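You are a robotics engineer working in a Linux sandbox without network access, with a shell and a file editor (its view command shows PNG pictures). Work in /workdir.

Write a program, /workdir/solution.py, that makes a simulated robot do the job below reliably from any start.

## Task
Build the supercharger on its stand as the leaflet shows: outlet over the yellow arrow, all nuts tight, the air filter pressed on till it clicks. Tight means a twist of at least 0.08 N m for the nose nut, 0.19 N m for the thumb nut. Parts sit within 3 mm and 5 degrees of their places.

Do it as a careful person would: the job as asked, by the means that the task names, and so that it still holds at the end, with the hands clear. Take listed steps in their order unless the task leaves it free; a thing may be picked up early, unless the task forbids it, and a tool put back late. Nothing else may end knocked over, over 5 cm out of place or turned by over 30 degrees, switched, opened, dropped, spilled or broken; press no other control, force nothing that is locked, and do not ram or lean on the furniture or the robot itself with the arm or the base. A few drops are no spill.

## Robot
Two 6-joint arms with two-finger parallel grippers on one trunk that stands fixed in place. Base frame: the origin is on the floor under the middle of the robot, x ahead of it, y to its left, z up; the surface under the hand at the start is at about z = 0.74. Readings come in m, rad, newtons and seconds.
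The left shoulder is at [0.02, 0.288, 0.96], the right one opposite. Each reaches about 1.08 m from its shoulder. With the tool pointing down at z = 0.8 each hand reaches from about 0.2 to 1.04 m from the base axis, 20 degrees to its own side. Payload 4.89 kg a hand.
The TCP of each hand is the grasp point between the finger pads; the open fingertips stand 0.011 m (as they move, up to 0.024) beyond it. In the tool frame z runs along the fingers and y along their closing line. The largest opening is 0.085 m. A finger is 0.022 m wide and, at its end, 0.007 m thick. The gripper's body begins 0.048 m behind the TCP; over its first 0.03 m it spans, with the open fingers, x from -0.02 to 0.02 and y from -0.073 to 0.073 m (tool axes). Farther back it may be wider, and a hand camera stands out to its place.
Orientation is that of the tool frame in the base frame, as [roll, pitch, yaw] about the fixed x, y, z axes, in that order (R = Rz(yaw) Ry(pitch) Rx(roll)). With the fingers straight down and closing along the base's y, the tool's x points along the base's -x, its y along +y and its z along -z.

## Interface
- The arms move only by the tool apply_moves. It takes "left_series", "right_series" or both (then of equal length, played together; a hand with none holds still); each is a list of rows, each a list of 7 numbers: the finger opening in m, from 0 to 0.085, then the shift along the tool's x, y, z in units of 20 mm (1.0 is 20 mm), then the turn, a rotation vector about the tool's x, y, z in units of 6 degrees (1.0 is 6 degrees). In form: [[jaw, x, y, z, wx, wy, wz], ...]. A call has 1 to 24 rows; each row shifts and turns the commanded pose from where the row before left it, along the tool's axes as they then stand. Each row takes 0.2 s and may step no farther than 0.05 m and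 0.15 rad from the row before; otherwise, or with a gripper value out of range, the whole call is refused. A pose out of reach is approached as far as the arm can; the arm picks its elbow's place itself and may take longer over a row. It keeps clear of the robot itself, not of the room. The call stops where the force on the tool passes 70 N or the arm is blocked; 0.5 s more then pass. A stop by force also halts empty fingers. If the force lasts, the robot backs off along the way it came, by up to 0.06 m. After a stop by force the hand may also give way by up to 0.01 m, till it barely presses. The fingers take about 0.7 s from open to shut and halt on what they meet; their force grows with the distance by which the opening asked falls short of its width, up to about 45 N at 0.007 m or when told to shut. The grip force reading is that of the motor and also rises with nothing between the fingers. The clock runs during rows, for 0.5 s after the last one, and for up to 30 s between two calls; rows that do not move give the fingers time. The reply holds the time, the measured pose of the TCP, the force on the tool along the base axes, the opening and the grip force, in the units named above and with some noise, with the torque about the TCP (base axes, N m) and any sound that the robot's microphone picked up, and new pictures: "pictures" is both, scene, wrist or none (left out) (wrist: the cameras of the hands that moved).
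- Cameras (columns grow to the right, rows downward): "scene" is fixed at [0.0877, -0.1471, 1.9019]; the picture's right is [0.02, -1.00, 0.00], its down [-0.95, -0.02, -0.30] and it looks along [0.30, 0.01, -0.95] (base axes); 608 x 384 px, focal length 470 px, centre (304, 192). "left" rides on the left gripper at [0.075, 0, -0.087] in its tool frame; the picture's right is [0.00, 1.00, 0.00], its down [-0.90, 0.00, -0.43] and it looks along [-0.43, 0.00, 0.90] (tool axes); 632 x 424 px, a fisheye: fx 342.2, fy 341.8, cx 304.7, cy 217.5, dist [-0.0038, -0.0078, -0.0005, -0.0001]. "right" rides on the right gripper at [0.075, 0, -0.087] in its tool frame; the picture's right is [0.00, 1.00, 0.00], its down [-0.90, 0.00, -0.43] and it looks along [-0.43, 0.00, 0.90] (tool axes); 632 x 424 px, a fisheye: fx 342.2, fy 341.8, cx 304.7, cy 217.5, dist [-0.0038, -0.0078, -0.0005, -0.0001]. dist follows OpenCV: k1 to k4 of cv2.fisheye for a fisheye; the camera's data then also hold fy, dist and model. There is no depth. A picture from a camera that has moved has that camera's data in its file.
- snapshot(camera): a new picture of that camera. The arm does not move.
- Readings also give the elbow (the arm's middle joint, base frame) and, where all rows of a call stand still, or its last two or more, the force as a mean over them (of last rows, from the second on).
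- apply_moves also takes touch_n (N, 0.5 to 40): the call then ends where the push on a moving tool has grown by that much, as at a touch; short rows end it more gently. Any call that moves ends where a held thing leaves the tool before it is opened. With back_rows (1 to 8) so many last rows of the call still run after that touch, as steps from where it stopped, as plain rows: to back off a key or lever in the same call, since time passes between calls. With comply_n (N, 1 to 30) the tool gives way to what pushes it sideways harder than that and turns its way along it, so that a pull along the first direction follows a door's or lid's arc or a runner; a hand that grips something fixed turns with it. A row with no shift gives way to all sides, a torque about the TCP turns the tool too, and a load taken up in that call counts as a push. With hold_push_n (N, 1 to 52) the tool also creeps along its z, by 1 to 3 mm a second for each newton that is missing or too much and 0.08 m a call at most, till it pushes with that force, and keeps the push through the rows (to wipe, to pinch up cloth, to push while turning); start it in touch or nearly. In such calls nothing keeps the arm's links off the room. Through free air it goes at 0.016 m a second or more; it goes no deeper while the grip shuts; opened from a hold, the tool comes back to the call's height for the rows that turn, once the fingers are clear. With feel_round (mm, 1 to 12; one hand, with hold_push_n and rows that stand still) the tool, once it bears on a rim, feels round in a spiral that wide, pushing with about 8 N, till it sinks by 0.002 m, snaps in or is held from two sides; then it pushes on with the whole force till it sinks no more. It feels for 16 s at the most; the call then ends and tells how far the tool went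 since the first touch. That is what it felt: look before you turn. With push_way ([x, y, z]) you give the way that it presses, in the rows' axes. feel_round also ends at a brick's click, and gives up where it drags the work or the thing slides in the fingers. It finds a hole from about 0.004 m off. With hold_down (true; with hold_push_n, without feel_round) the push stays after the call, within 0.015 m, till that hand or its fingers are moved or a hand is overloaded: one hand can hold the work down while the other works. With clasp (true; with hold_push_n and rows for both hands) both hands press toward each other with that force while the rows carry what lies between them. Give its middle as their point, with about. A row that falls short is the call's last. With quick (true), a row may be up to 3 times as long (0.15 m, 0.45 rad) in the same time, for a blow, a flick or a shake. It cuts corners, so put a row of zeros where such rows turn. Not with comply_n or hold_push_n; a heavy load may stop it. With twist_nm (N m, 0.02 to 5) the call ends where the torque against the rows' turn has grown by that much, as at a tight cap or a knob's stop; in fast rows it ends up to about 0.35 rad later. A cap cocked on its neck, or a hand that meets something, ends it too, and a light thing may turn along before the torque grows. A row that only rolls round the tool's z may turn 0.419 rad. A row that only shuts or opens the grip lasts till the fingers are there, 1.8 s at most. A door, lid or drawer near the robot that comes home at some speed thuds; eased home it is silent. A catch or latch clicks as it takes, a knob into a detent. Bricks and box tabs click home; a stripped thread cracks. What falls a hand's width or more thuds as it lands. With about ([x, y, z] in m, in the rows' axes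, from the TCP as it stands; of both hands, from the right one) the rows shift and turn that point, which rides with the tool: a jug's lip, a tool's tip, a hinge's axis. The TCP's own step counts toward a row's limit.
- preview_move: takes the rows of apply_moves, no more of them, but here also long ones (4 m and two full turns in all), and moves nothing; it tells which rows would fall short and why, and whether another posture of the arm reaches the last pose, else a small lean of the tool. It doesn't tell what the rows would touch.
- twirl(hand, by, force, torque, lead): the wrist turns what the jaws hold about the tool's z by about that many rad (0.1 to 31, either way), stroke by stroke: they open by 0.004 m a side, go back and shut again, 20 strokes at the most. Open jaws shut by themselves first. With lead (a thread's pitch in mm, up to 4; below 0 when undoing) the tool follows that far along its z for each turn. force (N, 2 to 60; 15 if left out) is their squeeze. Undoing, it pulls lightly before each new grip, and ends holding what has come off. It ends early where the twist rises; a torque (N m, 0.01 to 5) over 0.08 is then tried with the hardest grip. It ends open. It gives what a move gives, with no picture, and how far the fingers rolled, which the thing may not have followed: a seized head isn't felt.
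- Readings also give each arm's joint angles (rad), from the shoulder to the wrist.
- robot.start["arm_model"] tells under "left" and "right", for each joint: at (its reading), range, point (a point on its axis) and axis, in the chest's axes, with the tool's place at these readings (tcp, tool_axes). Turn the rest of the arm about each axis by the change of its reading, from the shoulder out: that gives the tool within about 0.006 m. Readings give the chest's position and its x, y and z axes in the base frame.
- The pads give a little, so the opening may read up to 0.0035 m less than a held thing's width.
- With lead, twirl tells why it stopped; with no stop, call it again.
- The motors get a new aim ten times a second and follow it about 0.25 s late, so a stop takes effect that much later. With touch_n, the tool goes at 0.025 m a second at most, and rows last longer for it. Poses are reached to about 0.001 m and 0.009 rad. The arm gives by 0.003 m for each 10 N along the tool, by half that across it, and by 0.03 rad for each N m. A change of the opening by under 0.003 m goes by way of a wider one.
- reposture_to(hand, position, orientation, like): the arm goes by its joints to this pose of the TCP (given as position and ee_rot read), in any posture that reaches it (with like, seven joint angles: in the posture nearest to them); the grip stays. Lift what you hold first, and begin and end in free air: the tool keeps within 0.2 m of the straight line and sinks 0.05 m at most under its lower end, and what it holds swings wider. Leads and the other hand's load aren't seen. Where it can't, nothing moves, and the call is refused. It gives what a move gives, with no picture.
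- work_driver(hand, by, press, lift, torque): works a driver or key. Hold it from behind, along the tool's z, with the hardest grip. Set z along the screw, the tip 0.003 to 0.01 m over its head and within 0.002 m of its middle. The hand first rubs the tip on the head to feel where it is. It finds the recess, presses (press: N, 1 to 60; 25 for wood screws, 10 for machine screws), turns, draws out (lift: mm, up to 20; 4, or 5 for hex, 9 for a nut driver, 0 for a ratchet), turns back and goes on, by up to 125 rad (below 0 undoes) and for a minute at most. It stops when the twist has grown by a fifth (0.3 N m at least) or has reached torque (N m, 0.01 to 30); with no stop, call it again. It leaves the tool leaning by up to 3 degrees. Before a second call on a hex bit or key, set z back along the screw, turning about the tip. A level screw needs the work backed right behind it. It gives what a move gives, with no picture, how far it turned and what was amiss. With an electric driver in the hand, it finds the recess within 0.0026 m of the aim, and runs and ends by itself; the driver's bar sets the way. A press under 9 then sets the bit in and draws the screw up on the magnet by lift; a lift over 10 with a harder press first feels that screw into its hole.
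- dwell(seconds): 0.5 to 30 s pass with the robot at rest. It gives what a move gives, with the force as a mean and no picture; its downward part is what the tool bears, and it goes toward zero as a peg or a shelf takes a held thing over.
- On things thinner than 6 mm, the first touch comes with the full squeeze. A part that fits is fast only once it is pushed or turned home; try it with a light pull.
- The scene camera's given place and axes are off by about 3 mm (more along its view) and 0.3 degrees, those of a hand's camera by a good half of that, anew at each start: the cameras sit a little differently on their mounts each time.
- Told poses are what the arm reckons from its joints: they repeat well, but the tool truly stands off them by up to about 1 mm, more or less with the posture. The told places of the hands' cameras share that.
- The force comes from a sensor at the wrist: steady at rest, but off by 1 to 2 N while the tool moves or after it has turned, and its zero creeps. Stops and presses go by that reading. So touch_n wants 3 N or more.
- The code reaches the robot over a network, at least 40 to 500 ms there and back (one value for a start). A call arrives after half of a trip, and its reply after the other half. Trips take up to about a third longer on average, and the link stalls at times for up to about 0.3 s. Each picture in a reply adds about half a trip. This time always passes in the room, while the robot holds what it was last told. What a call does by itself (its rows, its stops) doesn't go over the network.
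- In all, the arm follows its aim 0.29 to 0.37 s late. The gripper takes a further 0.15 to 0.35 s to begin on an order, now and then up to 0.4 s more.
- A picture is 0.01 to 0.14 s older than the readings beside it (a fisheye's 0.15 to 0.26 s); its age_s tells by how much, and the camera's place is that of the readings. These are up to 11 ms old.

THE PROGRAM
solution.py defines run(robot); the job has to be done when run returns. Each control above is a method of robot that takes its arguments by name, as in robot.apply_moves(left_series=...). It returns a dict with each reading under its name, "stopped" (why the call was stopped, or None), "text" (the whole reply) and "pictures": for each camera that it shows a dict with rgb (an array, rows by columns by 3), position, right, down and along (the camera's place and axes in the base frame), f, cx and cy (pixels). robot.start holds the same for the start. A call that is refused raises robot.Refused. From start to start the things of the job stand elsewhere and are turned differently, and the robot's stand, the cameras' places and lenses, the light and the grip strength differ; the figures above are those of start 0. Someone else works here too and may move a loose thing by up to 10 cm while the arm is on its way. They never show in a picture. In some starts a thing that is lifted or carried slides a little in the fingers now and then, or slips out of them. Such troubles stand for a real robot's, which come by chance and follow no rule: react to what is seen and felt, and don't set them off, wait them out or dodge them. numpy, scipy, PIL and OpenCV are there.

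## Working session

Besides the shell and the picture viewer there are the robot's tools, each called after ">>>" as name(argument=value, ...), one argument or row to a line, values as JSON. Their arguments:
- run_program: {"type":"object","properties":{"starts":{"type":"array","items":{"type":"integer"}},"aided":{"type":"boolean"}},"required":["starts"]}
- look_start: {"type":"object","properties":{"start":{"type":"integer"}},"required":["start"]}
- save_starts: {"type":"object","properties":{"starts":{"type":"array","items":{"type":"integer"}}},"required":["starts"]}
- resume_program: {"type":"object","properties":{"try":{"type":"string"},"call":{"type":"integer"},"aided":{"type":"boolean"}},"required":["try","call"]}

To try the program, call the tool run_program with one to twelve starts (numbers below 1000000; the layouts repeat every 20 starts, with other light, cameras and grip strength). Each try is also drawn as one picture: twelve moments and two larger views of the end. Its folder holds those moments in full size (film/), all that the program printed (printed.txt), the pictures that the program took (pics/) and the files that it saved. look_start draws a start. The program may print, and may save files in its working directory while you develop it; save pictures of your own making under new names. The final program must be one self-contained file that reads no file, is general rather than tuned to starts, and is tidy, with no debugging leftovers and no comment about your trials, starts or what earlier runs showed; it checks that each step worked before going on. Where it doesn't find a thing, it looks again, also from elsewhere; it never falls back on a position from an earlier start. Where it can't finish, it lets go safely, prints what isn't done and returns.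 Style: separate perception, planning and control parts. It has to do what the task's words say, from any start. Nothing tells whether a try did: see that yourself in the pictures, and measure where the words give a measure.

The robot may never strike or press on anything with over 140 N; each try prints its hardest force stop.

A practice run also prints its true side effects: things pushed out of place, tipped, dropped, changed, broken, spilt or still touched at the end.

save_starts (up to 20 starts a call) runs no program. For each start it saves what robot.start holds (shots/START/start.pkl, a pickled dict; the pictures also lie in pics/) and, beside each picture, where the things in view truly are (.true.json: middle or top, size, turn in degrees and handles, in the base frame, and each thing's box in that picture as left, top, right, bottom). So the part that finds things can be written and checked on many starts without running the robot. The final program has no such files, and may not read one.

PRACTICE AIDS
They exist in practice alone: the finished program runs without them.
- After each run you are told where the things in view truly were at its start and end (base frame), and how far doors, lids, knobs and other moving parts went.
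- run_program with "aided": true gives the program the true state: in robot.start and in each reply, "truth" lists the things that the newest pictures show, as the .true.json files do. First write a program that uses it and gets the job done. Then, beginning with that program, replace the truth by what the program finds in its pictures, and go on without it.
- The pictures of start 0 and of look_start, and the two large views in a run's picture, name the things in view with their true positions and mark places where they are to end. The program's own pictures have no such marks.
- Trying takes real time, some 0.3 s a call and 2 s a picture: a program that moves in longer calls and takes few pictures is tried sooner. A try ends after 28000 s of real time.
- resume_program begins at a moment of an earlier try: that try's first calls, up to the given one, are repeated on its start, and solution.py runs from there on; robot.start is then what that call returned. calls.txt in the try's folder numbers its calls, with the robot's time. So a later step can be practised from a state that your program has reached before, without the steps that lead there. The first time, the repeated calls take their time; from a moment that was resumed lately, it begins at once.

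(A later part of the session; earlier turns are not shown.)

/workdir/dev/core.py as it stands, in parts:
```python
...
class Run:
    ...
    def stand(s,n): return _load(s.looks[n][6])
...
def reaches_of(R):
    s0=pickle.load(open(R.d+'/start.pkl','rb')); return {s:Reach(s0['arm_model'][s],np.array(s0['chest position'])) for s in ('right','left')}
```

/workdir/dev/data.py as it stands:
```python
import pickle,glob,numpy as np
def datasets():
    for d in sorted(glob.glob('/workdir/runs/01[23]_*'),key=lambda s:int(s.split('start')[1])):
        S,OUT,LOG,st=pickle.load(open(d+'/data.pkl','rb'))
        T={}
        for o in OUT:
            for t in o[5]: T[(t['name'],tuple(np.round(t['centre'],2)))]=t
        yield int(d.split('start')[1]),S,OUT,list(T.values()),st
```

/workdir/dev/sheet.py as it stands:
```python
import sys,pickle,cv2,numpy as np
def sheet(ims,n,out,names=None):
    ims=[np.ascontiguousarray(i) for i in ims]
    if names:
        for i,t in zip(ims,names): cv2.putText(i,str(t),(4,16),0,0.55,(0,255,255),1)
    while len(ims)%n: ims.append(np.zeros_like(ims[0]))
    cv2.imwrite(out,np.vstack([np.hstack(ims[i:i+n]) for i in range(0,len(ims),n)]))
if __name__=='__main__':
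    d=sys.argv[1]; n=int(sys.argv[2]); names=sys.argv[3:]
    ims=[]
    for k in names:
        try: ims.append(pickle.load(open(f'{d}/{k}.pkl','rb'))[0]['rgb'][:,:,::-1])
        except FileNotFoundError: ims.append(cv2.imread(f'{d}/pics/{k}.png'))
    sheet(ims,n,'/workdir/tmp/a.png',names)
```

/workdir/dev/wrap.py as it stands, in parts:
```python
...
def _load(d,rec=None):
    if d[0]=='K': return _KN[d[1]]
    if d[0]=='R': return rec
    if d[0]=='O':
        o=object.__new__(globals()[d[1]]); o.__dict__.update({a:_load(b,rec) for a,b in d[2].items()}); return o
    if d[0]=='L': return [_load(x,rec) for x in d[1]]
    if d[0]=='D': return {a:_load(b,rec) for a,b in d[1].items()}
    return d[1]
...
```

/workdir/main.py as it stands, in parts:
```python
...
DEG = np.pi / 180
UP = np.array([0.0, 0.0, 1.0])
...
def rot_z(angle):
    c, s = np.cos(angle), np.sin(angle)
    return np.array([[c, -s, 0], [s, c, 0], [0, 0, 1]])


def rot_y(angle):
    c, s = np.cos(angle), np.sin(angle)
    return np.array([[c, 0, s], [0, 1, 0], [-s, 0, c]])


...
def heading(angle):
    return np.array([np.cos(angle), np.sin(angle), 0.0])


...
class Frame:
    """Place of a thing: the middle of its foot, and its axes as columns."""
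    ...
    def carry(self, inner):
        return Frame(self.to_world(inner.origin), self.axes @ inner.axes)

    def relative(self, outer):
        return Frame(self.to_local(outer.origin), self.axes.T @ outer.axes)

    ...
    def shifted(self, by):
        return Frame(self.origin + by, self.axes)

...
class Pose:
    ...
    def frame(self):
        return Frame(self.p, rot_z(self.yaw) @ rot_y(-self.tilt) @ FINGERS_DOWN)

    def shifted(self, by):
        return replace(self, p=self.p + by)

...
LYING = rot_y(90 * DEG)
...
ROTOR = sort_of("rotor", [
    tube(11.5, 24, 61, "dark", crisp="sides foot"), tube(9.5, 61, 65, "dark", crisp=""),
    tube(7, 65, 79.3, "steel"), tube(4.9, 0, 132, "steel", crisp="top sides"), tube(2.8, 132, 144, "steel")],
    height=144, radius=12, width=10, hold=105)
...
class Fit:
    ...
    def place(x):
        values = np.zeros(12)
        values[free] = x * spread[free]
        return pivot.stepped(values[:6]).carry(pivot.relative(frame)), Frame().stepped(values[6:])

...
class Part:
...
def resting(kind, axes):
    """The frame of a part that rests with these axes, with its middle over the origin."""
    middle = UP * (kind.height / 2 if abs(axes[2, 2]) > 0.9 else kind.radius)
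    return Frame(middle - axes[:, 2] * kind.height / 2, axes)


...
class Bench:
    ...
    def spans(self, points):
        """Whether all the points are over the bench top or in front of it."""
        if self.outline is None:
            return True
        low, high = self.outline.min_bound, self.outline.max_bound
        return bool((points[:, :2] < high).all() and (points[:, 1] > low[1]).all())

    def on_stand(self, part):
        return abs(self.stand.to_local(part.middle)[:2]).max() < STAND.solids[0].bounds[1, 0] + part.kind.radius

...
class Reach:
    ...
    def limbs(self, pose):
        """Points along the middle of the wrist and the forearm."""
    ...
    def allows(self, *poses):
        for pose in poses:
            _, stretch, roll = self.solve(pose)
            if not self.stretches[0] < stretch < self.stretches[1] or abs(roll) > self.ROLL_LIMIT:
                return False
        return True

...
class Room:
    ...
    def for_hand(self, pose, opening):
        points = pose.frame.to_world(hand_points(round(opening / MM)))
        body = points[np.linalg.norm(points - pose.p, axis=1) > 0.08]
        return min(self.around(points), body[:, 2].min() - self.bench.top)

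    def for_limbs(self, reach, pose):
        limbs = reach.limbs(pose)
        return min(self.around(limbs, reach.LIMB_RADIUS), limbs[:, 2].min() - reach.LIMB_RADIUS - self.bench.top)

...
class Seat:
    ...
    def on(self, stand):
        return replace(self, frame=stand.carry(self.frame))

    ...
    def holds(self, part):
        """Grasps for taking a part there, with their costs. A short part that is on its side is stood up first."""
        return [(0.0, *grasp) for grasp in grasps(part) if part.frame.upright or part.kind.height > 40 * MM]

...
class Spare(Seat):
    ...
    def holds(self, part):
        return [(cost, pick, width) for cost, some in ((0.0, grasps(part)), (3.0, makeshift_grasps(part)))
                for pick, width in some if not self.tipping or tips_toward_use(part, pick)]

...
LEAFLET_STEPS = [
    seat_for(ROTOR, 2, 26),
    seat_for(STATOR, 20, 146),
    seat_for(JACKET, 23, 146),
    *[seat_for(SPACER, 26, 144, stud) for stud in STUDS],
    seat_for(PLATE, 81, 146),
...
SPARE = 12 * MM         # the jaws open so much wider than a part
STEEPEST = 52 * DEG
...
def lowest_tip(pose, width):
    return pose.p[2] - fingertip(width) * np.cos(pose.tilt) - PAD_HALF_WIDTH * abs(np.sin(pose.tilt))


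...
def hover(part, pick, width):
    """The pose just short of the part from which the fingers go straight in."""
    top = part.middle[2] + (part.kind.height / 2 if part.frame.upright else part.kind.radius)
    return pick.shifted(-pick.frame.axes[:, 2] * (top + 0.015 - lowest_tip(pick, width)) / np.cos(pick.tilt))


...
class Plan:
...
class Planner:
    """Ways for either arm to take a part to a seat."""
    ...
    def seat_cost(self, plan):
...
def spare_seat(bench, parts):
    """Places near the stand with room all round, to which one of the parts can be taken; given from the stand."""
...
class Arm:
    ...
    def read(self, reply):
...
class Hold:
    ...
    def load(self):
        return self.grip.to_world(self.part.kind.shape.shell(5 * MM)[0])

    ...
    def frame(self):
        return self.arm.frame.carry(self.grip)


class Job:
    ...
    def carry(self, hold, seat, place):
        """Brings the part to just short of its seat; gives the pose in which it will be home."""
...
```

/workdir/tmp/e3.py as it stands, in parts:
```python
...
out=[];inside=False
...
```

```bash
cd /workdir && cat src/10_kit.py; cat tmp/m5.py; cat tmp/m3.py
```

```text
# ======================================================================
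# The kit and the hand (sizes in millimetres)
# ======================================================================

QUARTERS = np.arange(4) * 90 * DEG
STUDS = [71 * heading(angle) for angle in QUARTERS]
LYING = rot_y(90 * DEG)
HEADFIRST = rot_y(180 * DEG)
BENCH_TOP = 0.74
CRADLE = 3 * MM

STAND = Shape(
    box((-95.1, 95.1), (-95.1, 95.1), (0, 10), "slate", crisp="top"),
    box((-46, -36), (-78, -42), (9, 10.3), "gold", crisp=""),
    box((-76, -62), (-75, -25), (9, 10.3), "gold", crisp=""),
    *[tube(3.7, 10, 13, "grey", crisp="top", at=corner) for corner in grid([-86, 86], [-86, 86], [0])],
    tube(44, 10, 26, "grey", bore=28.8, crisp="top"),
    tube(28.7, 10, 20, "grey", crisp=""),
    tube(13, 20, 20.6, "copper", bore=9.3, crisp="top"),
    *[box((40, 71), (-9, 9), (10, 26), "grey", crisp="top", axes=rot_z(angle)) for angle in QUARTERS],
    *[tube(10.6, 10, 26, "grey", crisp="top", at=stud) for stud in STUDS],
    *[tube(2.75, 26, 143, "steel", crisp="sides", at=stud) for stud in STUDS],
    *[tube(2.1, 143, 144, "steel", crisp="top", at=stud) for stud in STUDS])
RACK = Shape(
    box((-25, 25), (-23, 177), (0, 8), "grey"),
    tube(16, 8, 22, "grey"),
    *[tube(2.5, 8, 28, "steel", at=(0, 48 + 36 * peg, 0), crisp="") for peg in range(4)])
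LEANING = rot_y(-63 * DEG)
LEAFLET = Shape(box((0, 300), (-210, 210), (-2, 0), "grey", crisp="top", axes=LEANING))
LEAFLET_FOOT = Shape(*[box(x, y, (-1, 0), paint, axes=LEANING) for paint, x, y in (
    ("grey", (0, 25), (-210, 210)), ("grey", (25, 150), (-210, -185)), ("grey", (25, 150), (185, 210)),
    ("bench", (-30, 0), (-240, 240)), ("bench", (0, 100), (-240, -210)), ("bench", (0, 100), (210, 240)))])


@dataclass(frozen=True, eq=False)
class Kind:
    """A sort of part: what it looks like and how it is held."""
    name: str
    shape: Shape
    height: float
    radius: float
    width: float           # between the pads
    hold: float            # height of the fingertips over its foot
    count: int = 1
    symmetry: int = 0      # how often it repeats in a turn; 0 if it is round
    reversible: bool = False
    tapers: bool = False   # it offers no hold higher up
    on_side: Shape = None  # what it looks like on its side, if other colours show then

    def look(self, frame):
        """The shape to look for when it rests like that."""
        return self.shape if frame.upright or not self.on_side else self.on_side


def sort_of(name, solids, height, radius, width, hold, **traits):
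    """A Kind, from sizes in millimetres."""
    return Kind(name, Shape(*solids), *mm(height, radius, width, hold), **traits)


ROTOR_SOLIDS = [
    tube(11.5, 24, 61, "dark", crisp="sides foot"), tube(9.5, 61, 65, "dark", crisp=""),
    tube(7, 65, 79.3, "steel"), tube(4.9, 0, 132, "steel", crisp="top sides"), tube(2.8, 132, 144, "steel")]
ROTOR = sort_of("rotor", ROTOR_SOLIDS, height=144, radius=12, width=10, hold=105,
                on_side=Shape(*ROTOR_SOLIDS, tube(9.8, 18, 24, "gold", crisp="sides foot")))
STATOR = sort_of("stator", [
    tube(22.6, 0, 5, "copper", bore=13, crisp="foot"), tube(23.8, 5, 45, "dark", crisp="sides"),
    tube(23, 45, 50, "copper", bore=13, crisp="top")],
    height=50, radius=24, width=48, hold=38, reversible=True)
JACKET = sort_of("cooling jacket", [tube(28.9, 0.5, 57.5, "red", bore=24.5)],
                 height=58, radius=29, width=58, hold=48, reversible=True)
SPACER = sort_of("spacer", [tube(6.8, 0.3, 54.6, "black", crisp="outline sides")],
                 height=55, radius=7, width=13.5, hold=41, count=4, reversible=True)
PLATE = sort_of("back plate", [
    tube(56, 0, 8, "grey", bore=13.2), tube(20, 8, 18, "grey", bore=13.2),
    *[box((50, 66), (-7, 7), (0, 8), "grey", axes=rot_z(angle), crisp="") for angle in QUARTERS],
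    *[tube(10, 0.5, 8, "grey ear", bore=4.5, at=stud) for stud in STUDS]],
    height=18, radius=81, width=40, hold=9.5, symmetry=4)
BEARING = sort_of("bearing", [
    tube(13, 0.3, 11.5, "steel", bore=5.3), tube(13, 11, 11.6, "grey", bore=11, crisp=""),
    tube(11, 11, 12, "rose", bore=7.6, crisp="top")],
    height=12, radius=13, width=26, hold=6, reversible=True,
    on_side=Shape(tube(13, 0.3, 11.7, "grey", bore=11), tube(11, 0, 12, "steel", bore=7.6, crisp="top foot"),
                  tube(7.6, 0.3, 11.7, "steel", bore=5.3, crisp="")))
SEAL = sort_of("seal ring", [tube(29, 0, 16, "green", bore=20)],
               height=16, radius=29, width=58, hold=4, reversible=True)
COLLAR = sort_of("shaft collar", [tube(8.4, 0.3, 9.7, "copper", bore=5.2)],
                 height=10, radius=8.5, width=16.5, hold=3, reversible=True)
WHEEL = sort_of("compressor wheel", [
    tube(30, 0, 2.5, "gold"), tube(22, 2.5, 8, "gold", crisp=""), tube(15, 8, 20, "gold", crisp=""),
    tube(8.7, 20, 26.3, "gold", bore=5.1, crisp="top")],
    height=26, radius=30, width=58.5, hold=0.9, tapers=True)
NOSE_NUT = sort_of("nose nut", [
    tube(8.5, 0, 10.8, "purple", crisp="sides foot"), Ball(8.9 * MM, "purple", Frame(mm(0, 0, 10.8)))],
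    height=20, radius=9, width=17.2, hold=3, tapers=True)
VOLUTE = sort_of("volute", [
    tube(54, 0, 30, "steel", crisp=""), tube(38, 30, 44, "grey", bore=22.5, crisp=""),
    tube(25.8, 44, 70, "grey", bore=22.5),
    *[tube(9, 0.5, 30, "steel", bore=4.5, at=stud, crisp="sides foot") for stud in STUDS],
    *[tube(9, 30, 36.7, "grey ear", bore=4.5, at=stud, crisp="top") for stud in STUDS],
    tube(16, 0, 60, "steel", at=(0, -46.5, 20), axes=LYING, crisp="sides"),
    tube(16, 60, 110, "grey pipe", at=(0, -46.5, 20), axes=LYING, crisp="sides top")],
    height=70, radius=81, width=52, hold=47, symmetry=1)
THUMB_NUT = sort_of("thumb nut", [
    tube(6.2, 0, 5.5, "gold", crisp="sides foot"), tube(12.2, 5.5, 16.8, "gold", bore=3.2)],
    height=17, radius=12.5, width=24.8, hold=4, count=4)
COUPLER = sort_of("outlet coupler", [tube(20.5, 0, 46, "blue", bore=16.5)],
                  height=46, radius=20.5, width=40.7, hold=10, reversible=True)
FILTER = sort_of("air filter", [
    tube(29.5, 1, 13, "black"), tube(28, 13, 50, "red", crisp=""), tube(25.9, 50, 54.5, "black")],
    height=55, radius=30, width=53, hold=32)
PLAINEST_FIRST = [SEAL, NOSE_NUT, COUPLER, PLATE, VOLUTE, WHEEL, JACKET, FILTER, STATOR, THUMB_NUT, BEARING, COLLAR,
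                  SPACER, ROTOR]

ROTOR_IN_RACK = Frame(mm(0, 0, 10))
FULL_RACK = Shape(*RACK.solids, *ROTOR.shape.placed(ROTOR_IN_RACK))

WIDEST = 0.085
PALM = 0.048
PAD_HALF_WIDTH = 0.011
CAMERA = mm(75, 0, -87)


def fingertip(opening):
    """How far the fingertips stand beyond the TCP."""
    return np.sqrt(0.05715 ** 2 - (opening / 2 - 0.0049) ** 2) - 0.0325


def fingers(opening_mm):
    """Pads and linkage in the tool's frame."""
    half, tip = opening_mm / 2, fingertip(opening_mm * MM) / MM
    links = [(11, half, half + 7.5, tip - 38, tip), (14, half, half + 20, tip - 45, tip - 34),
             (20, half, half + 32, tip - 66, tip - 41), (20, min(half, 20), 66, -95, -62),
             (14, half, (half + 32 + 66) / 2, -62, tip - 60)]
    return Shape(*[box((-depth, depth), (side * inner, side * outer), (low, high), "black")
                   for side in (-1, 1) for depth, inner, outer, low, high in links])


@lru_cache(maxsize=None)
def hand_points(opening_mm):
    """Points on the fingers, body, camera and wrist in the tool's frame."""
    near = Shape(*fingers(opening_mm).solids, box((-20, 20), (-45, 45), (-95, -48), "black"))
    far = Shape(tube(45, -300, -78, "black"), box((35, 100), (-25, 25), (-130, -72), "black"))
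    return np.vstack([near.shell(5 * MM)[0], far.shell(10 * MM)[0]])

exec(open('dev/core.py').read())
rng=np.random.default_rng(0)
for run in ('036_start83','036_start99','036_start86'):
    R=Run(run); j,T,V=None,None,None
    n,j=pickle.load(open(R.d+'/ck00.pkl','rb')); j=_load(j); B=j.bench; reaches=reaches_of(R)
    B.loose=[p for p in B.loose if p.kind is not ROTOR and not B.on_stand(p)]; base=list(B.loose)
    seat=LEAFLET_STEPS[0].on(B.stand)
    for case in range(6):
        a=rng.uniform(0,2*np.pi)
        if case<4: a=(45+90*case+rng.uniform(-25,25))*DEG; mid=B.stand.origin+.021*heading(a)+.02*UP
        else: mid=spare_seat(B,[Part(ROTOR,B.stand)]).on(B.stand).frame.origin
        part=Part(ROTOR,Frame(mid,rot_z(a)@rot_y(3*DEG*(case<4))).carry(resting(ROTOR,LYING))); B.loose=base+[part]; t=time.time()
        p=next(ranked_plans(B,reaches,[part],seat,'left'),None); out='direct %s'%(p and '%.1f %s tilt %.0f>%.0f'%(p[0],p[1].side,p[1].pick.tilt/DEG,p[1].home.tilt/DEG))
        if not p:
            for tip in (True,False):
                p=next(ranked_plans(B,reaches,[part],replace(spare_seat(B,[part]),tipping=tip).on(B.stand),'left'),None); out+=' | tip%d %s'%(tip,p and '%.1f tilt %.0f'%(p[0],p[1].pick.tilt/DEG))
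        print(run,case,round(a/DEG),out,'%.0fs'%(time.time()-t))
exec(open('tmp/k3.py').read())
F=fviews('037_start113'); ns=[n for n in sorted(F) if n>=68]
V={n:fview(F[n]) for n in ns[:24]}
R=Run('036_start83'); B=R.bench(max(R.looks)); B.loose=[]; B.seated=[]; B.rack=None; B.leaflet=None
B.stand=Frame(np.array([.54,.05,.74])); 
fit=calibrate(B.stand,[fview(F[n]) for n in (29,32,34,38,40,43)]); B.stand=fit.frame; print(fit.frame.origin,fit.support)
for a in range(0,22,2):
    vs=[V[n].remounted(fit.mount) if 'left' in F[n] else V[n] for n in ns[a:a+2]]
    B.loose=[]; t=time.time(); B.search_assembly(ROTOR,vs)
    vv=[v.behind(B.fixtures) for v in vs]
    print(ns[a:a+2],[(p.middle*1e3,p.frame.axes[:,2],round(p.merit,2)) for p in B.loose],[(round(float(p.merit),2),round(np.arctan2(p.frame.axes[1,2],p.frame.axes[0,2])/DEG)) for p in B.sightings(ROTOR,vv,B.stand.origin,.075,True)[:3]],'%.1f'%(time.time()-t))
```

```bash
cd /workdir && cat src/*.py > main.py && cat dev/core.py | head -80; cat > tmp/m6.py <<'EOF'
exec(open('dev/core.py').read())
rng=np.random.default_rng(0)
for run in ('036_start83','036_start99','036_start86'):
    R=Run(run)
    n,j=pickle.load(open(R.d+'/ck00.pkl','rb')); j=_load(j); B=j.bench; reaches=reaches_of(R)
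    B.loose=[p for p in B.loose if p.kind is not ROTOR and not B.on_stand(p)]; base=list(B.loose)
    seat=LEAFLET_STEPS[0].on(B.stand)
    for case in range(6):
        a=rng.uniform(0,2*np.pi)
        if case<4: a=B.stand.yaw+(45+90*case+rng.uniform(-25,25))*DEG; mid=B.stand.origin+.021*heading(a)+.02*UP
        else: mid=spare_seat(B,[Part(ROTOR,B.stand)]).on(B.stand).frame.origin
        part=Part(ROTOR,Frame(mid,rot_z(a)@rot_y(3*DEG*(case<4))).carry(resting(ROTOR,LYING))); B.loose=base+[part]
        P=Planner(B,reaches,part,seat); out=[]
        for _,pick,w in seat.holds(part):
            for side in reaches:
                pl=Plan(side,part,pick,w)
                tp=[pl2 for pl2 in (replace(pl,place=c) for c in seat.choices)]
                tool=tp[0].place.carry(part.frame.relative(pick.frame))
                if -tool.axes[2,2]<np.cos(STEEPEST): continue
                poses=pick,hover(part,pick,w)
                ok=reaches[side].allows(*poses,pick.shifted(.1*UP)); rm=P.at_pick(round(lowest_tip(pick,w),4))
                out.append('%s%+.0f r%d h%.0f l%.0f s%d seat%d'%(side[0],pick.tilt/DEG,ok,1e3*min(rm.for_hand(p,w+SPARE) for p in poses),1e3*min(rm.for_limbs(reaches[side],p) for p in poses),B.spans(reaches[side].limbs(pick)[:9]),sum(np.isfinite(P.seat_cost(x)) for x in tp)))
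        print(run,case,round(a/DEG)); print('   ',' | '.join(out))
EOF
python3 tmp/m6.py
```

```text
import glob,sys,pickle,time
sys.path.insert(0,'/workdir/dev')
for _f in sorted(glob.glob('/workdir/src/*.py')): exec(compile(open(_f).read(),_f,'exec'))
from sheet import sheet
from data import datasets
np.set_printoptions(precision=2,suppress=True,linewidth=200)
TN={'long spacer':'spacer','sealed bearing':'bearing'}
KINDS=PLAINEST_FIRST; KN={k.name:k for k in KINDS}
def true_frame(t):
    k=KN[TN.get(t['name'],t['name'])]; c=np.array(t['centre']); yaw=t['yaw']*DEG
    if t['tilt']>45 or k is COUPLER:
        A=rot_z(yaw)@LYING; return k,Frame(c-A[:,2]*k.height/2,A)
    if k is VOLUTE: c=c-.0145*heading(yaw)
    return k,Frame(at_height(c,t['foot_top_z'][0]),rot_z(yaw))
def crop(v,P,half,n=300,shapes=(),gamma=.75):
    uv=v.project(np.array(P)); h=half*342/np.linalg.norm(P-v.eye); s=2*h/n
    M=np.array([[s,0,uv[0]-h],[0,s,uv[1]-h]])
    im=cv2.warpAffine(v.picture['rgb'][:,:,::-1].copy(),M,(n,n),flags=cv2.INTER_CUBIC|cv2.WARP_INVERSE_MAP)
    im=((im/255.)**gamma*255).astype(np.uint8)
    for sh,f in shapes:
        p,_=sh.edges(f.to_local(v.eye))
        for q in (v.project(f.to_world(p))-(uv-h))/s: cv2.circle(im,tuple((q*8).astype(int)),6,(255,255,0),-1,cv2.LINE_AA,3)
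    return im
def overlay(v,shapes):
    im=v.picture['rgb'][:,:,::-1].copy()
    for sh,f in shapes:
        p,_=sh.edges(f.to_local(v.eye))
        for q in v.project(f.to_world(p)):
            if abs(q).max()<2000: cv2.circle(im,tuple(np.round(q).astype(int)),0,(255,255,0),-1)
    return im
def dviews(OUT): return [View(o[2],Frame(o[3],o[4]),.085) for o in OUT]
def cviews(n,OUT):
    CAL=pickle.load(open('/workdir/tmp/cal.pkl','rb'))
    return [View(o[2],Frame(o[3],o[4]),.085,Frame(*CAL[n,o[1]][:2])) for o in OUT]
# per-primitive residual analysis: for each rim, fit dr and dz from misses
def prim_report(items):
    acc={}
    for sh,f,v in items:
        eye=f.to_local(v.eye); allp,_=sh.edges(eye); tree=cKDTree(allp)
        for si,s in enumerate(sh.solids):
            for ei,(p,t) in enumerate(s.edges(s.frame.to_local(eye))):
                P=s.frame.to_world(p); ok=tree.query(P)[0]<1e-7
                if ok.sum()<2: continue
                if isinstance(s,Tube):
                    key=('r%.1f'%(np.hypot(*p[0,:2])*1e3),'z%.1f'%(p[:,2].mean()*1e3),'side' if abs(t[0,2])>.5 else 'rim')
                    rad=unit(p*[1,1,0])
                elif isinstance(s,Ball): key=('ball',); rad=unit(p)
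                else:
                    if abs(t[0,2])>.5: continue
                    mid=s.bounds.mean(0); key=('box',str((np.ptp(s.bounds,axis=0)*1e3).round()),'hi' if p[0,2]>mid[2] else 'lo'); rad=unit((p.mean(0)-mid)*[1,1,0])*np.ones_like(p)
                A=f.axes@s.frame.axes; W=f.to_world(P[ok])
                shown,px,nn,miss=trace_edges(v,v.camera,W,t[ok]@A.T,2.5)
                a=((v.project(W+rad[ok]@A.T*1e-3)-px)*nn).sum(1); b=((v.project(W+A[:,2]*1e-3)-px)*nn).sum(1)
                acc.setdefault(key,[]).append(np.c_[a,b,miss][shown])
    for k,r in acc.items():
        r=np.vstack(r); g=np.isfinite(r[:,2])
        if g.sum()<10: continue
        x=least_squares(lambda x:np.r_[r[g,:2]@x-r[g,2],x*.3],[0,0],loss='cauchy',f_scale=.4); e=x.fun[:-2]
        print('  ',*k,'n',len(r),'found %.2f'%g.mean(),'dr,dz',x.x,'mad %.2f'%np.median(abs(e)))
def benches(want=()):
    C=pickle.load(open('/workdir/tmp/fix.pkl','rb'))
    for n,S,OUT,T,st in datasets():
        if want and n not in want: continue
        V=cviews(n,OUT); vs=[V[i] for i in (0,1,2,6,7,8)]
        B=Bench(Frame(S)); B.outline=C[n][0]; B.leaflet=Frame(*C[n][1]); B.rack=Frame(*C[n][2]); B.loose.append(Part(ROTOR,B.rack.carry(ROTOR_IN_RACK)))
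        yield n,B,vs,[true_frame(t) for t in T]
_w=open('/workdir/dev/wrap.py').read(); _KN=KN; exec(_w[_w.index('def _load'):_w.index('def _truth_of')])
class Run:
    def __init__(s,d):
        s.d=sorted(glob.glob(f'/workdir/runs/{d}*'))[0]; s.name=s.d.split('/')[-1]; s.log,looks=pickle.load(open(s.d+'/log.pkl','rb'))
        s.looks={l[0]:l for l in looks if l[1]!='grip'}; s.grips={l[0]:(KN[l[2]],_load(l[3]),_load(l[4])) for l in looks if l[1]=='grip'}; s.calls={l[0]:l for l in s.log}
        pngs=sorted((f for f in glob.glob(s.d+'/pics/*.png') if '/000_' not in f and 'scene' not in f),key=lambda f:int(f.split('/')[-1].split('_')[0]))
        snaps=[l[0] for l in s.log if l[1]=='snapshot' and l[3]['camera']!='scene']; s.png=dict(zip(snaps[::-1],pngs[::-1]))
    def view(s,n):
        _,side,tags,tool,op,mount,stand,bench=s.looks[n]
        pic=dict(s.calls[n][4]['pictures'][side],rgb=cv2.imread(s.png[n])[:,:,::-1].copy())
        return View(pic,_load(tool),op,_load(mount))
    def bench(s,n):
        B=_load(s.looks[n][7]); B.__dict__.setdefault('refuted',[]); B.__dict__.setdefault('balked',[]); B.__dict__.setdefault('cradle',None); return B
    def stand(s,n): return _load(s.looks[n][6])
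036_start83 0 34
    r-51 r0 h1 l-23 s1 seat10 | l-51 r1 h1 l-23 s1 seat11 | r-45 r1 h7 l8 s1 seat0 | l-45 r1 h7 l8 s1 seat0 | r+45 r0 h1 l8 s1 seat0 | l+45 r1 h1 l8 s1 seat0 | r+51 r0 h1 l-23 s1 seat11 | l+51 r1 h1 l-23 s1 seat12
036_start83 1 111
    r-51 r1 h1 l20 s1 seat10 | l-51 r1 h1 l20 s1 seat11 | r-45 r1 h1 l20 s1 seat0 | l-45 r1 h1 l20 s1 seat0 | r+45 r1 h1 l20 s1 seat0 | l+45 r1 h1 l20 s1 seat0 | r+51 r1 h1 l20 s1 seat11 | l+51 r1 h1 l20 s1 seat12
036_start83 2 246
    r-51 r1 h1 l20 s1 seat10 | l-51 r1 h1 l20 s1 seat11 | r-45 r1 h0 l20 s1 seat0 | l-45 r1 h0 l20 s1 seat0 | r+45 r1 h0 l20 s1 seat0 | l+45 r1 h0 l20 s1 seat0 | r+51 r1 h1 l20 s1 seat11 | l+51 r1 h1 l20 s1 seat12
036_start83 3 327
    r-51 r1 h0 l-12 s1 seat10 | l-51 r0 h0 l-12 s1 seat11 | r-45 r1 h0 l18 s1 seat0 | l-45 r0 h0 l18 s1 seat0 | r+45 r1 h0 l18 s1 seat0 | l+45 r0 h0 l18 s1 seat0 | r+51 r1 h0 l-12 s1 seat11 | l+51 r0 h0 l-12 s1 seat12
036_start83 4 196
    r-51 r1 h0 l20 s1 seat17 | l-51 r0 h0 l5 s1 seat17 | r-45 r1 h1 l20 s1 seat0 | l-45 r0 h1 l2 s1 seat0 | r-39 r1 h1 l20 s1 seat0 | l-39 r0 h1 l5 s1 seat0 | r+39 r1 h0 l20 s1 seat0 | l+39 r0 h0 l5 s1 seat0 | r+45 r1 h1 l20 s1 seat0 | l+45 r0 h1 l2 s1 seat0 | r+51 r1 h-3 l20 s1 seat18 | l+51 r0 h-3 l5 s1 seat19
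036_start83 5 337
    r-51 r1 h11 l12 s1 seat17 | l-51 r1 h11 l12 s1 seat17 | r-45 r1 h20 l20 s1 seat0 | l-45 r1 h20 l20 s1 seat0 | r-39 r1 h20 l20 s1 seat0 | l-39 r1 h20 l20 s1 seat0 | r+39 r1 h6 l20 s1 seat0 | l+39 r0 h6 l20 s1 seat0 | r+45 r1 h1 l20 s1 seat0 | l+45 r0 h1 l20 s1 seat0 | r+51 r1 h-3 l12 s1 seat18 | l+51 r0 h-3 l12 s1 seat19
036_start99 0 20
    r-51 r0 h0 l-4 s1 seat6 | l-51 r0 h0 l-4 s1 seat6 | r-45 r0 h1 l20 s1 seat0 | l-45 r0 h1 l20 s1 seat0 | r+45 r0 h1 l20 s1 seat0 | l+45 r0 h1 l20 s1 seat0 | r+51 r0 h0 l-4 s1 seat5 | l+51 r0 h0 l-4 s1 seat5
036_start99 1 112
    r-51 r0 h1 l20 s1 seat6 | l-51 r1 h1 l20 s1 seat6 | r-45 r0 h1 l20 s1 seat0 | l-45 r1 h1 l20 s1 seat0 | r+45 r0 h1 l20 s1 seat0 | l+45 r1 h1 l20 s1 seat0 | r+51 r0 h1 l20 s1 seat5 | l+51 r1 h1 l20 s1 seat5
036_start99 2 209
    r-51 r0 h4 l20 s1 seat6 | l-51 r1 h4 l20 s1 seat6 | r-45 r0 h3 l20 s1 seat0 | l-45 r1 h3 l20 s1 seat0 | r+45 r1 h3 l20 s1 seat0 | l+45 r1 h3 l20 s1 seat0 | r+51 r1 h4 l20 s1 seat5 | l+51 r1 h4 l20 s1 seat5
036_start99 3 317
    r-51 r0 h5 l6 s1 seat6 | l-51 r0 h5 l6 s1 seat6 | r-45 r0 h9 l20 s1 seat0 | l-45 r0 h9 l20 s1 seat0 | r+45 r0 h9 l20 s1 seat0 | l+45 r0 h9 l20 s1 seat0 | r+51 r0 h5 l6 s1 seat5 | l+51 r0 h5 l6 s1 seat5
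036_start99 4 108
    r-51 r1 h1 l20 s1 seat10 | l-51 r1 h1 l20 s1 seat10 | r-45 r1 h1 l20 s1 seat0 | l-45 r1 h1 l20 s1 seat0 | r-39 r1 h3 l20 s1 seat0 | l-39 r1 h3 l20 s1 seat0 | r+39 r1 h3 l20 s1 seat0 | l+39 r1 h3 l20 s1 seat0 | r+45 r1 h1 l20 s1 seat0 | l+45 r1 h1 l20 s1 seat0 | r+51 r1 h-3 l20 s1 seat8 | l+51 r1 h-3 l20 s1 seat8
036_start99 5 152
    r-51 r1 h1 l8 s1 seat10 | l-51 r0 h1 l-25 s1 seat10 | r-45 r1 h1 l20 s1 seat0 | l-45 r0 h1 l-26 s1 seat0 | r-39 r1 h4 l20 s1 seat0 | l-39 r0 h4 l-22 s1 seat0 | r+39 r1 h4 l20 s1 seat0 | l+39 r0 h4 l-22 s1 seat0 | r+45 r1 h1 l20 s1 seat0 | l+45 r0 h1 l-26 s1 seat0 | r+51 r1 h-3 l8 s1 seat8 | l+51 r0 h-3 l-25 s1 seat8
036_start86 0 26
    r-51 r1 h1 l11 s1 seat11 | l-51 r1 h1 l11 s1 seat11 | r-45 r1 h1 l20 s1 seat0 | l-45 r1 h1 l20 s1 seat0 | r+45 r0 h1 l20 s1 seat0 | l+45 r1 h1 l20 s1 seat0 | r+51 r0 h1 l11 s1 seat11 | l+51 r1 h1 l11 s1 seat12
036_start86 1 142
    r-51 r1 h6 l20 s1 seat11 | l-51 r0 h6 l8 s1 seat11 | r-45 r1 h9 l20 s1 seat0 | l-45 r0 h9 l20 s1 seat0 | r+45 r1 h9 l20 s1 seat0 | l+45 r1 h9 l20 s1 seat0 | r+51 r1 h6 l20 s1 seat11 | l+51 r1 h6 l8 s1 seat12
036_start86 2 219
    r-51 r0 h10 l20 s1 seat11 | l-51 r1 h10 l20 s1 seat11 | r-45 r0 h9 l20 s1 seat0 | l-45 r1 h9 l20 s1 seat0 | r+45 r0 h1 l20 s1 seat0 | l+45 r1 h1 l20 s1 seat0 | r+51 r0 h1 l20 s1 seat11 | l+51 r1 h1 l20 s1 seat12
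036_start86 3 339
    r-51 r1 h1 l-36 s1 seat11 | l-51 r0 h1 l-36 s1 seat11 | r-45 r1 h1 l-2 s1 seat0 | l-45 r1 h1 l-2 s1 seat0 | r+45 r1 h1 l-2 s1 seat0 | l+45 r0 h1 l-2 s1 seat0 | r+51 r1 h1 l-36 s1 seat11 | l+51 r0 h1 l-36 s1 seat12
036_start86 4 247
    r-51 r1 h1 l-5 s1 seat18 | l-51 r1 h1 l5 s1 seat17 | r-45 r1 h1 l-17 s1 seat0 | l-45 r1 h1 l20 s1 seat0 | r-39 r1 h1 l-22 s1 seat0 | l-39 r1 h1 l20 s1 seat0 | r+39 r1 h1 l-22 s1 seat0 | l+39 r1 h1 l20 s1 seat0 | r+45 r1 h1 l-17 s1 seat0 | l+45 r1 h1 l20 s1 seat0 | r+51 r1 h-3 l-5 s1 seat19 | l+51 r1 h-3 l5 s1 seat19
036_start86 5 234
    r-51 r0 h20 l20 s1 seat18 | l-51 r0 h20 l20 s1 seat17 | r-45 r0 h20 l20 s1 seat0 | l-45 r0 h20 l20 s1 seat0 | r-39 r0 h20 l20 s1 seat0 | l-39 r0 h20 l20 s1 seat0 | r+39 r0 h20 l20 s1 seat0 | l+39 r0 h20 l20 s1 seat0 | r+45 r0 h11 l20 s1 seat0 | l+45 r0 h11 l20 s1 seat0 | r+51 r0 h-3 l20 s1 seat19 | l+51 r0 h-3 l20 s1 seat19
```

```bash
cd /workdir && cat dev/drops2.py; cat dev/wrap.py | head -150; cat dev/ed.py
```

```text
def drops(job,rec):
    rng=np.random.default_rng(int(abs(rec.start['right_position'][0])*1e7+abs(rec.start['left_position'][1])*1e6)%99991+CFG.get('seed',0))
    state=dict(drop=False,hold=None); carry=Job.carry; travel=Arm.travel; seen=set()
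    def carry2(self,hold,seat,place):
        key=len(job.steps); state.update(hold=hold,drop=key not in seen and not isinstance(seat,Spare) and rng.random()<CFG['p'].get(hold.part.kind.name,CFG['p']['*'])); seen.add(key)
        try: return carry(self,hold,seat,place)
        finally: state['drop']=False
    def travel2(arm,goal,room,load=None):
        if load is None or not state['drop']: return travel(arm,goal,room,load)
        state['drop']=False; hold=state['hold']
        z=room.height_across(arm.reach,arm.pose,goal,np.vstack([hand_points(round(arm.jaws/MM)),load]))
        if z>arm.pose.p[2]+3*MM: arm.move(arm.pose.at(z),swing=True)
        start=arm.pose; steps=arm.steps_along(lambda s:arm.reach.between(start,goal.at(z),s,True),.048,.145)[:24]
        i=int(rng.uniform(0,1)*len(steps)); steps=steps[:i+2]; S=arm.series(steps); rows=S[arm.side+'_series']
        for r in rows[i:]: r[0]=min(hold.width+5*MM,WIDEST)
        arm.read(rec.apply_moves(**S,pictures='none')); arm.follow_aim(steps); j=arm.jaws; arm.set_jaws(hold.width+5*MM); arm.set_jaws(j)
        rec.note('## DROP',hold.part.kind.name,'row %d at'%i,(hold.frame.origin-job.bench.stand.origin)*1e3,'call',rec.n)
        if arm.holds(hold.width): rec.note('## still held'); arm.carried=hold.width; return travel(arm,goal,room,load)
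        raise Setback('it slipped in the fingers')
    Job.carry=carry2; Arm.travel=travel2
    Job.screw=lambda self,hold,seat,home:1.0
    confirm=Job.confirm
    Job.confirm=lambda self,seat,place,fitted:confirm(self,seat,place.shifted(seat.lead*UP*fitted),fitted)
    lf=Job.look_for
    def look_for(self,kind):
        lf(self,kind); rec.note('## looked',kind.name,'missing',self.bench.missing(kind),[('%s z%.0f m%.2f'%((p.middle-self.bench.stand.origin)*1e3,p.frame.axes[2,2],p.merit)) for p in self.bench.loose if p.kind is kind],'call',rec.n)
        pickle.dump((rec.log,rec.looks),open('log.pkl','wb'))
    Job.look_for=look_for; Job.TRIES=6
    job.build()
# dev recorder; exec'd after the sources.  CFG = dict(stop=n steps, resume=path, after=callable)
import pickle,sys,time as _t,io,traceback,os
np.set_printoptions(precision=1,suppress=True,linewidth=200)
_KN={k.name:k for k in PLAINEST_FIRST}; _SH={'STAND':STAND}
class Rec:
    def __init__(s,robot): s.r=robot; s.start=robot.start; s.Refused=robot.Refused; s.n=0; s.log=[]; s.t=robot.start['time_s']; s.truth=robot.start.get('truth'); s.f=open('trace.txt','a')
    def note(s,*a): print(*a,file=s.f); s.f.flush()
    def __getattr__(s,name):
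        fn=getattr(s.r,name)
        def call(**k):
            fr=sys._getframe(1); tags=[]
            while fr and len(tags)<6:
                if fr.f_code.co_name not in ('play','call','<lambda>','<listcomp>','w'): tags.append(fr.f_code.co_name)
                fr=fr.f_back
            s.n+=1
            try: r=fn(**k)
            except s.Refused as e: s.note(s.n,'REFUSED',name,tags,e); raise
            s.t=r.get('time_s',s.t); s.truth=r.get('truth') or s.truth
            lite={a:b for a,b in r.items() if a!='pictures'}; lite['pictures']={c:{a:b for a,b in p.items() if a!='rgb'} for c,p in (r.get('pictures') or {}).items()}
            s.log.append((s.n,name,tags,k,lite))
            side='left' if 'left_series' in k or k.get('hand')=='left' else 'right'; line='%d t%.0f %s'%(s.n,s.t,'<'.join(tags[:3]))
            if side+'_position' in r and name!='preview_move':
                line+=' %s n%d p%s F%s T%s o%.1f'%(side[0],len(k.get(side+'_series',[])),np.array(r[side+'_position'])*1e3,np.array(r[side+'_ft_force']),(np.array(r[side+'_ft_torque'])*1e3).round().astype(int),r[side+'_opening']*1e3)
                line+=''.join(' %s=%s'%(a,str(b)[:140]) for a,b in r.items() if b is not None and (a=='stopped' or a not in s.start and 'mean' not in a and 'allow' not in a and 'stopped in' not in a))
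            elif name=='preview_move' and 'fall short' in r['text']: line+=' '+r['text'][:150]
            s.note(line); return r
        return call
class Pk(pickle.Pickler):
    def persistent_id(s,o):
        if isinstance(o,Kind): return ('kind',o.name)
        if isinstance(o,Rec): return ('robot',0)
        if isinstance(o,type) and o.__name__ in globals() and globals()[o.__name__] is o and o.__module__==Frame.__module__: return ('cls',o.__name__)
def _dump(o):
    if isinstance(o,Kind): return ('K',o.name)
    if isinstance(o,Rec): return ('R',)
    if isinstance(o,(Frame,Part,Bench,Arm,Reach,Seat,Pose,Job,Hold,Plan)): return ('O',type(o).__name__,{a:_dump(b) for a,b in vars(o).items() if a not in ('reply','choices','lookout_yaws') and not callable(b) and not(a=='frame' and isinstance(o,Pose))})
    if isinstance(o,list): return ('L',[_dump(x) for x in o])
    if isinstance(o,dict): return ('D',{a:_dump(b) for a,b in o.items()})
    return ('V',o)
def _load(d,rec=None):
    if d[0]=='K': return _KN[d[1]]
    if d[0]=='R': return rec
    if d[0]=='O':
        o=object.__new__(globals()[d[1]]); o.__dict__.update({a:_load(b,rec) for a,b in d[2].items()}); return o
    if d[0]=='L': return [_load(x,rec) for x in d[1]]
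    if d[0]=='D': return {a:_load(b,rec) for a,b in d[1].items()}
    return d[1]
def _truth_of(rec,kind,p):
    nm={'spacer':'long spacer','bearing':'sealed bearing'}.get(kind.name,kind.name)
    c=[t for t in rec.truth or [] if t['name']==nm]
    return min(c,key=lambda t:np.linalg.norm(np.array(t['centre'])-p)) if c else None
class _Stop(BaseException): pass
def run(robot):
    rec=Rec(robot)
    if CFG.get('resume'):
        f=os.path.dirname(CFG['resume'])+'/start.pkl'; s0=pickle.load(open(f,'rb')); rec.start={**s0,**robot.start,'pictures':s0['pictures']}
    pickle.dump({**rec.start,'pictures':{c:{a:b for a,b in p.items() if a!='rgb'} for c,p in rec.start['pictures'].items()}},open('start.pkl','wb'))
    job=Job(rec); looks=rec.looks=[]; T0=_t.time()
    if CFG.get('resume'):
        n,d=pickle.load(open(CFG['resume'],'rb')); old=_load(d,rec); rec.n=n
        job.bench=old.bench; job.bench.__dict__.setdefault('cradle',None); job.steps=list(LEAFLET_STEPS[len(LEAFLET_STEPS)-len(old.steps):]); job.arm=job.arms[old.arm.side]
        for s_,a in job.arms.items(): o=old.arms[s_]; a.mount,a.stand,a.jaws,a.tool_in_camera=o.mount,o.stand,o.jaws,o.tool_in_camera
    def wrapm(cls,name,post):
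        f=getattr(cls,name)
        def w(*a,**k):
            r=f(*a,**k); post(r,*a,**k); return r
        setattr(cls,name,w)
    def wrapf(name,post):
        f=globals()[name]
        def w(*a,**k):
            r=f(*a,**k); post(r,*a,**k); return r
        globals()[name]=w
    def ck(*a,**k):
        done=len(LEAFLET_STEPS)-len(job.steps)+(1 if len(a)>2 else 0); steps=job.steps; job.steps=list(LEAFLET_STEPS[done:])
        pickle.dump((rec.n,_dump(job)),open('ck%02d.pkl'%done,'wb')); job.steps=steps
        msg='== done %d call %d t%.0f real %.0f'%(done,rec.n,rec.t,_t.time()-T0)
        if len(a)>2 and rec.truth:
            p=job.bench.seated[-1]; t=_truth_of(rec,p.kind,p.middle)
            if t: msg+=' %s truth-seat %s tilt %s'%(p.kind.name,(np.array(t['centre'])-p.middle)*1e3,t['tilt'])
        elif len(a)<=2: msg+=' '+' '.join('%s%d'%(p.kind.name.split()[-1][:3],p.merit*100) for p in job.bench.loose)
        rec.note(msg); save()
        if done>=CFG.get('stop',99): raise _Stop
    def save(): pickle.dump((rec.log,looks),open('log.pkl','wb'))
    wrapm(Job,'survey',ck); wrapm(Job,'clear_stand',lambda *a:rec.note('== cleared call %d'%rec.n)); wrapm(Job,'do_step',ck)
    wrapm(Arm,'look',lambda v,arm:looks.append((rec.n,arm.side,rec.log[-1][2],_dump(v.tool),arm.opening,_dump(arm.mount),_dump(arm.stand),_dump(job.bench))))
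    def chk(r,b,part,*view):
        q=r or part; t=_truth_of(rec,part.kind,q.middle); rec.note('   check',part.kind.name,bool(r),'%.2f'%q.merit,'moved %.1f'%(gap(q.middle,part.middle)*1e3),(q.middle-t['centre'])*1e3 if t else '')
    wrapm(Bench,'check',chk)
    def tr(kind,grip,view):
        m=view.tool.carry(grip).to_world(UP*kind.height/2); t=_truth_of(rec,kind,m)
        return 'true-seen %s tilt %s'%((np.array(t['centre'])-m)@view.tool.axes*1e3,t['tilt']) if t else ''
    def sg(r,kind,grip,view,*a,**k):
        rec.note('   seen_grip',kind.name,'at',r.frame.origin*1e3,'d',(r.frame.origin-grip.origin)*1e3,'rot %.1f'%(Rotation.from_matrix(r.frame.axes@grip.axes.T).as_rotvec()[1]/DEG),'sup %.2f'%r.support,tr(kind,r.frame,view)); looks.append((rec.n,'grip',kind.name,_dump(grip),_dump(r.frame)))
    wrapf('seen_grip',sg)
    wrapm(Bench,'seating',lambda r,b,k,*a:rec.note('   seating',k.name,'%.2f %+.1f'%(r[0],r[1]*1e3)))
    wrapm(Crank,'tighten',lambda r,*a:rec.note('   twist %.2f'%r))
    _so=Job.slide_on
    def so(arm,seat,home,end):
        r=_so(arm,seat,home,end); rec.note('   slid',seat.kind.name,'short %.1f end %.1f'%(r*1e3,end*1e3)); return r
    Job.slide_on=staticmethod(so)
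    def pr(*a): rec.note('   PRINT',*a); sys.stdout.write('%d '%rec.n+' '.join(map(str,a))+'\n')
    globals()['print']=lambda *a,**k: pr(*a) if not k else __import__('builtins').print(*a,**k)
    wrapm(Job,'choose',lambda p,*a:rec.note('   plan',p.part.kind.name,p.side,'yaw %.0f tilt %.0f > yaw %.0f tilt %.0f'%(wrap(p.pick.yaw)/DEG,p.pick.tilt/DEG,p.home.yaw/DEG,p.home.tilt/DEG)))
    if CFG.get('resume'): job.survey=lambda:None
    try:
        if CFG.get('before'): CFG['before'](job,rec)
        else: job.build()
    except _Stop: pass
    except Exception: print(traceback.format_exc()[-1500:])
    finally: save()
    if CFG.get('after'):
        try: CFG['after'](job,rec)
        finally: save()
def sub(f,a,b):
    f='/workdir/src/'+[x for x in __import__('os').listdir('/workdir/src') if x.startswith(f)][0]
    s=open(f).read(); assert s.count(a)==1,(f,a[:60],s.count(a)); open(f,'w').write(s.replace(a,b))
def between(f,a,b,new):
    f='/workdir/src/'+[x for x in __import__('os').listdir('/workdir/src') if x.startswith(f)][0]
    s=open(f).read(); assert s.count(a)==1,(f,a,s.count(a)); i=s.index(a); j=s.index(b,i+1) if b else len(s); open(f,'w').write(s[:i]+new+s[j:])
```

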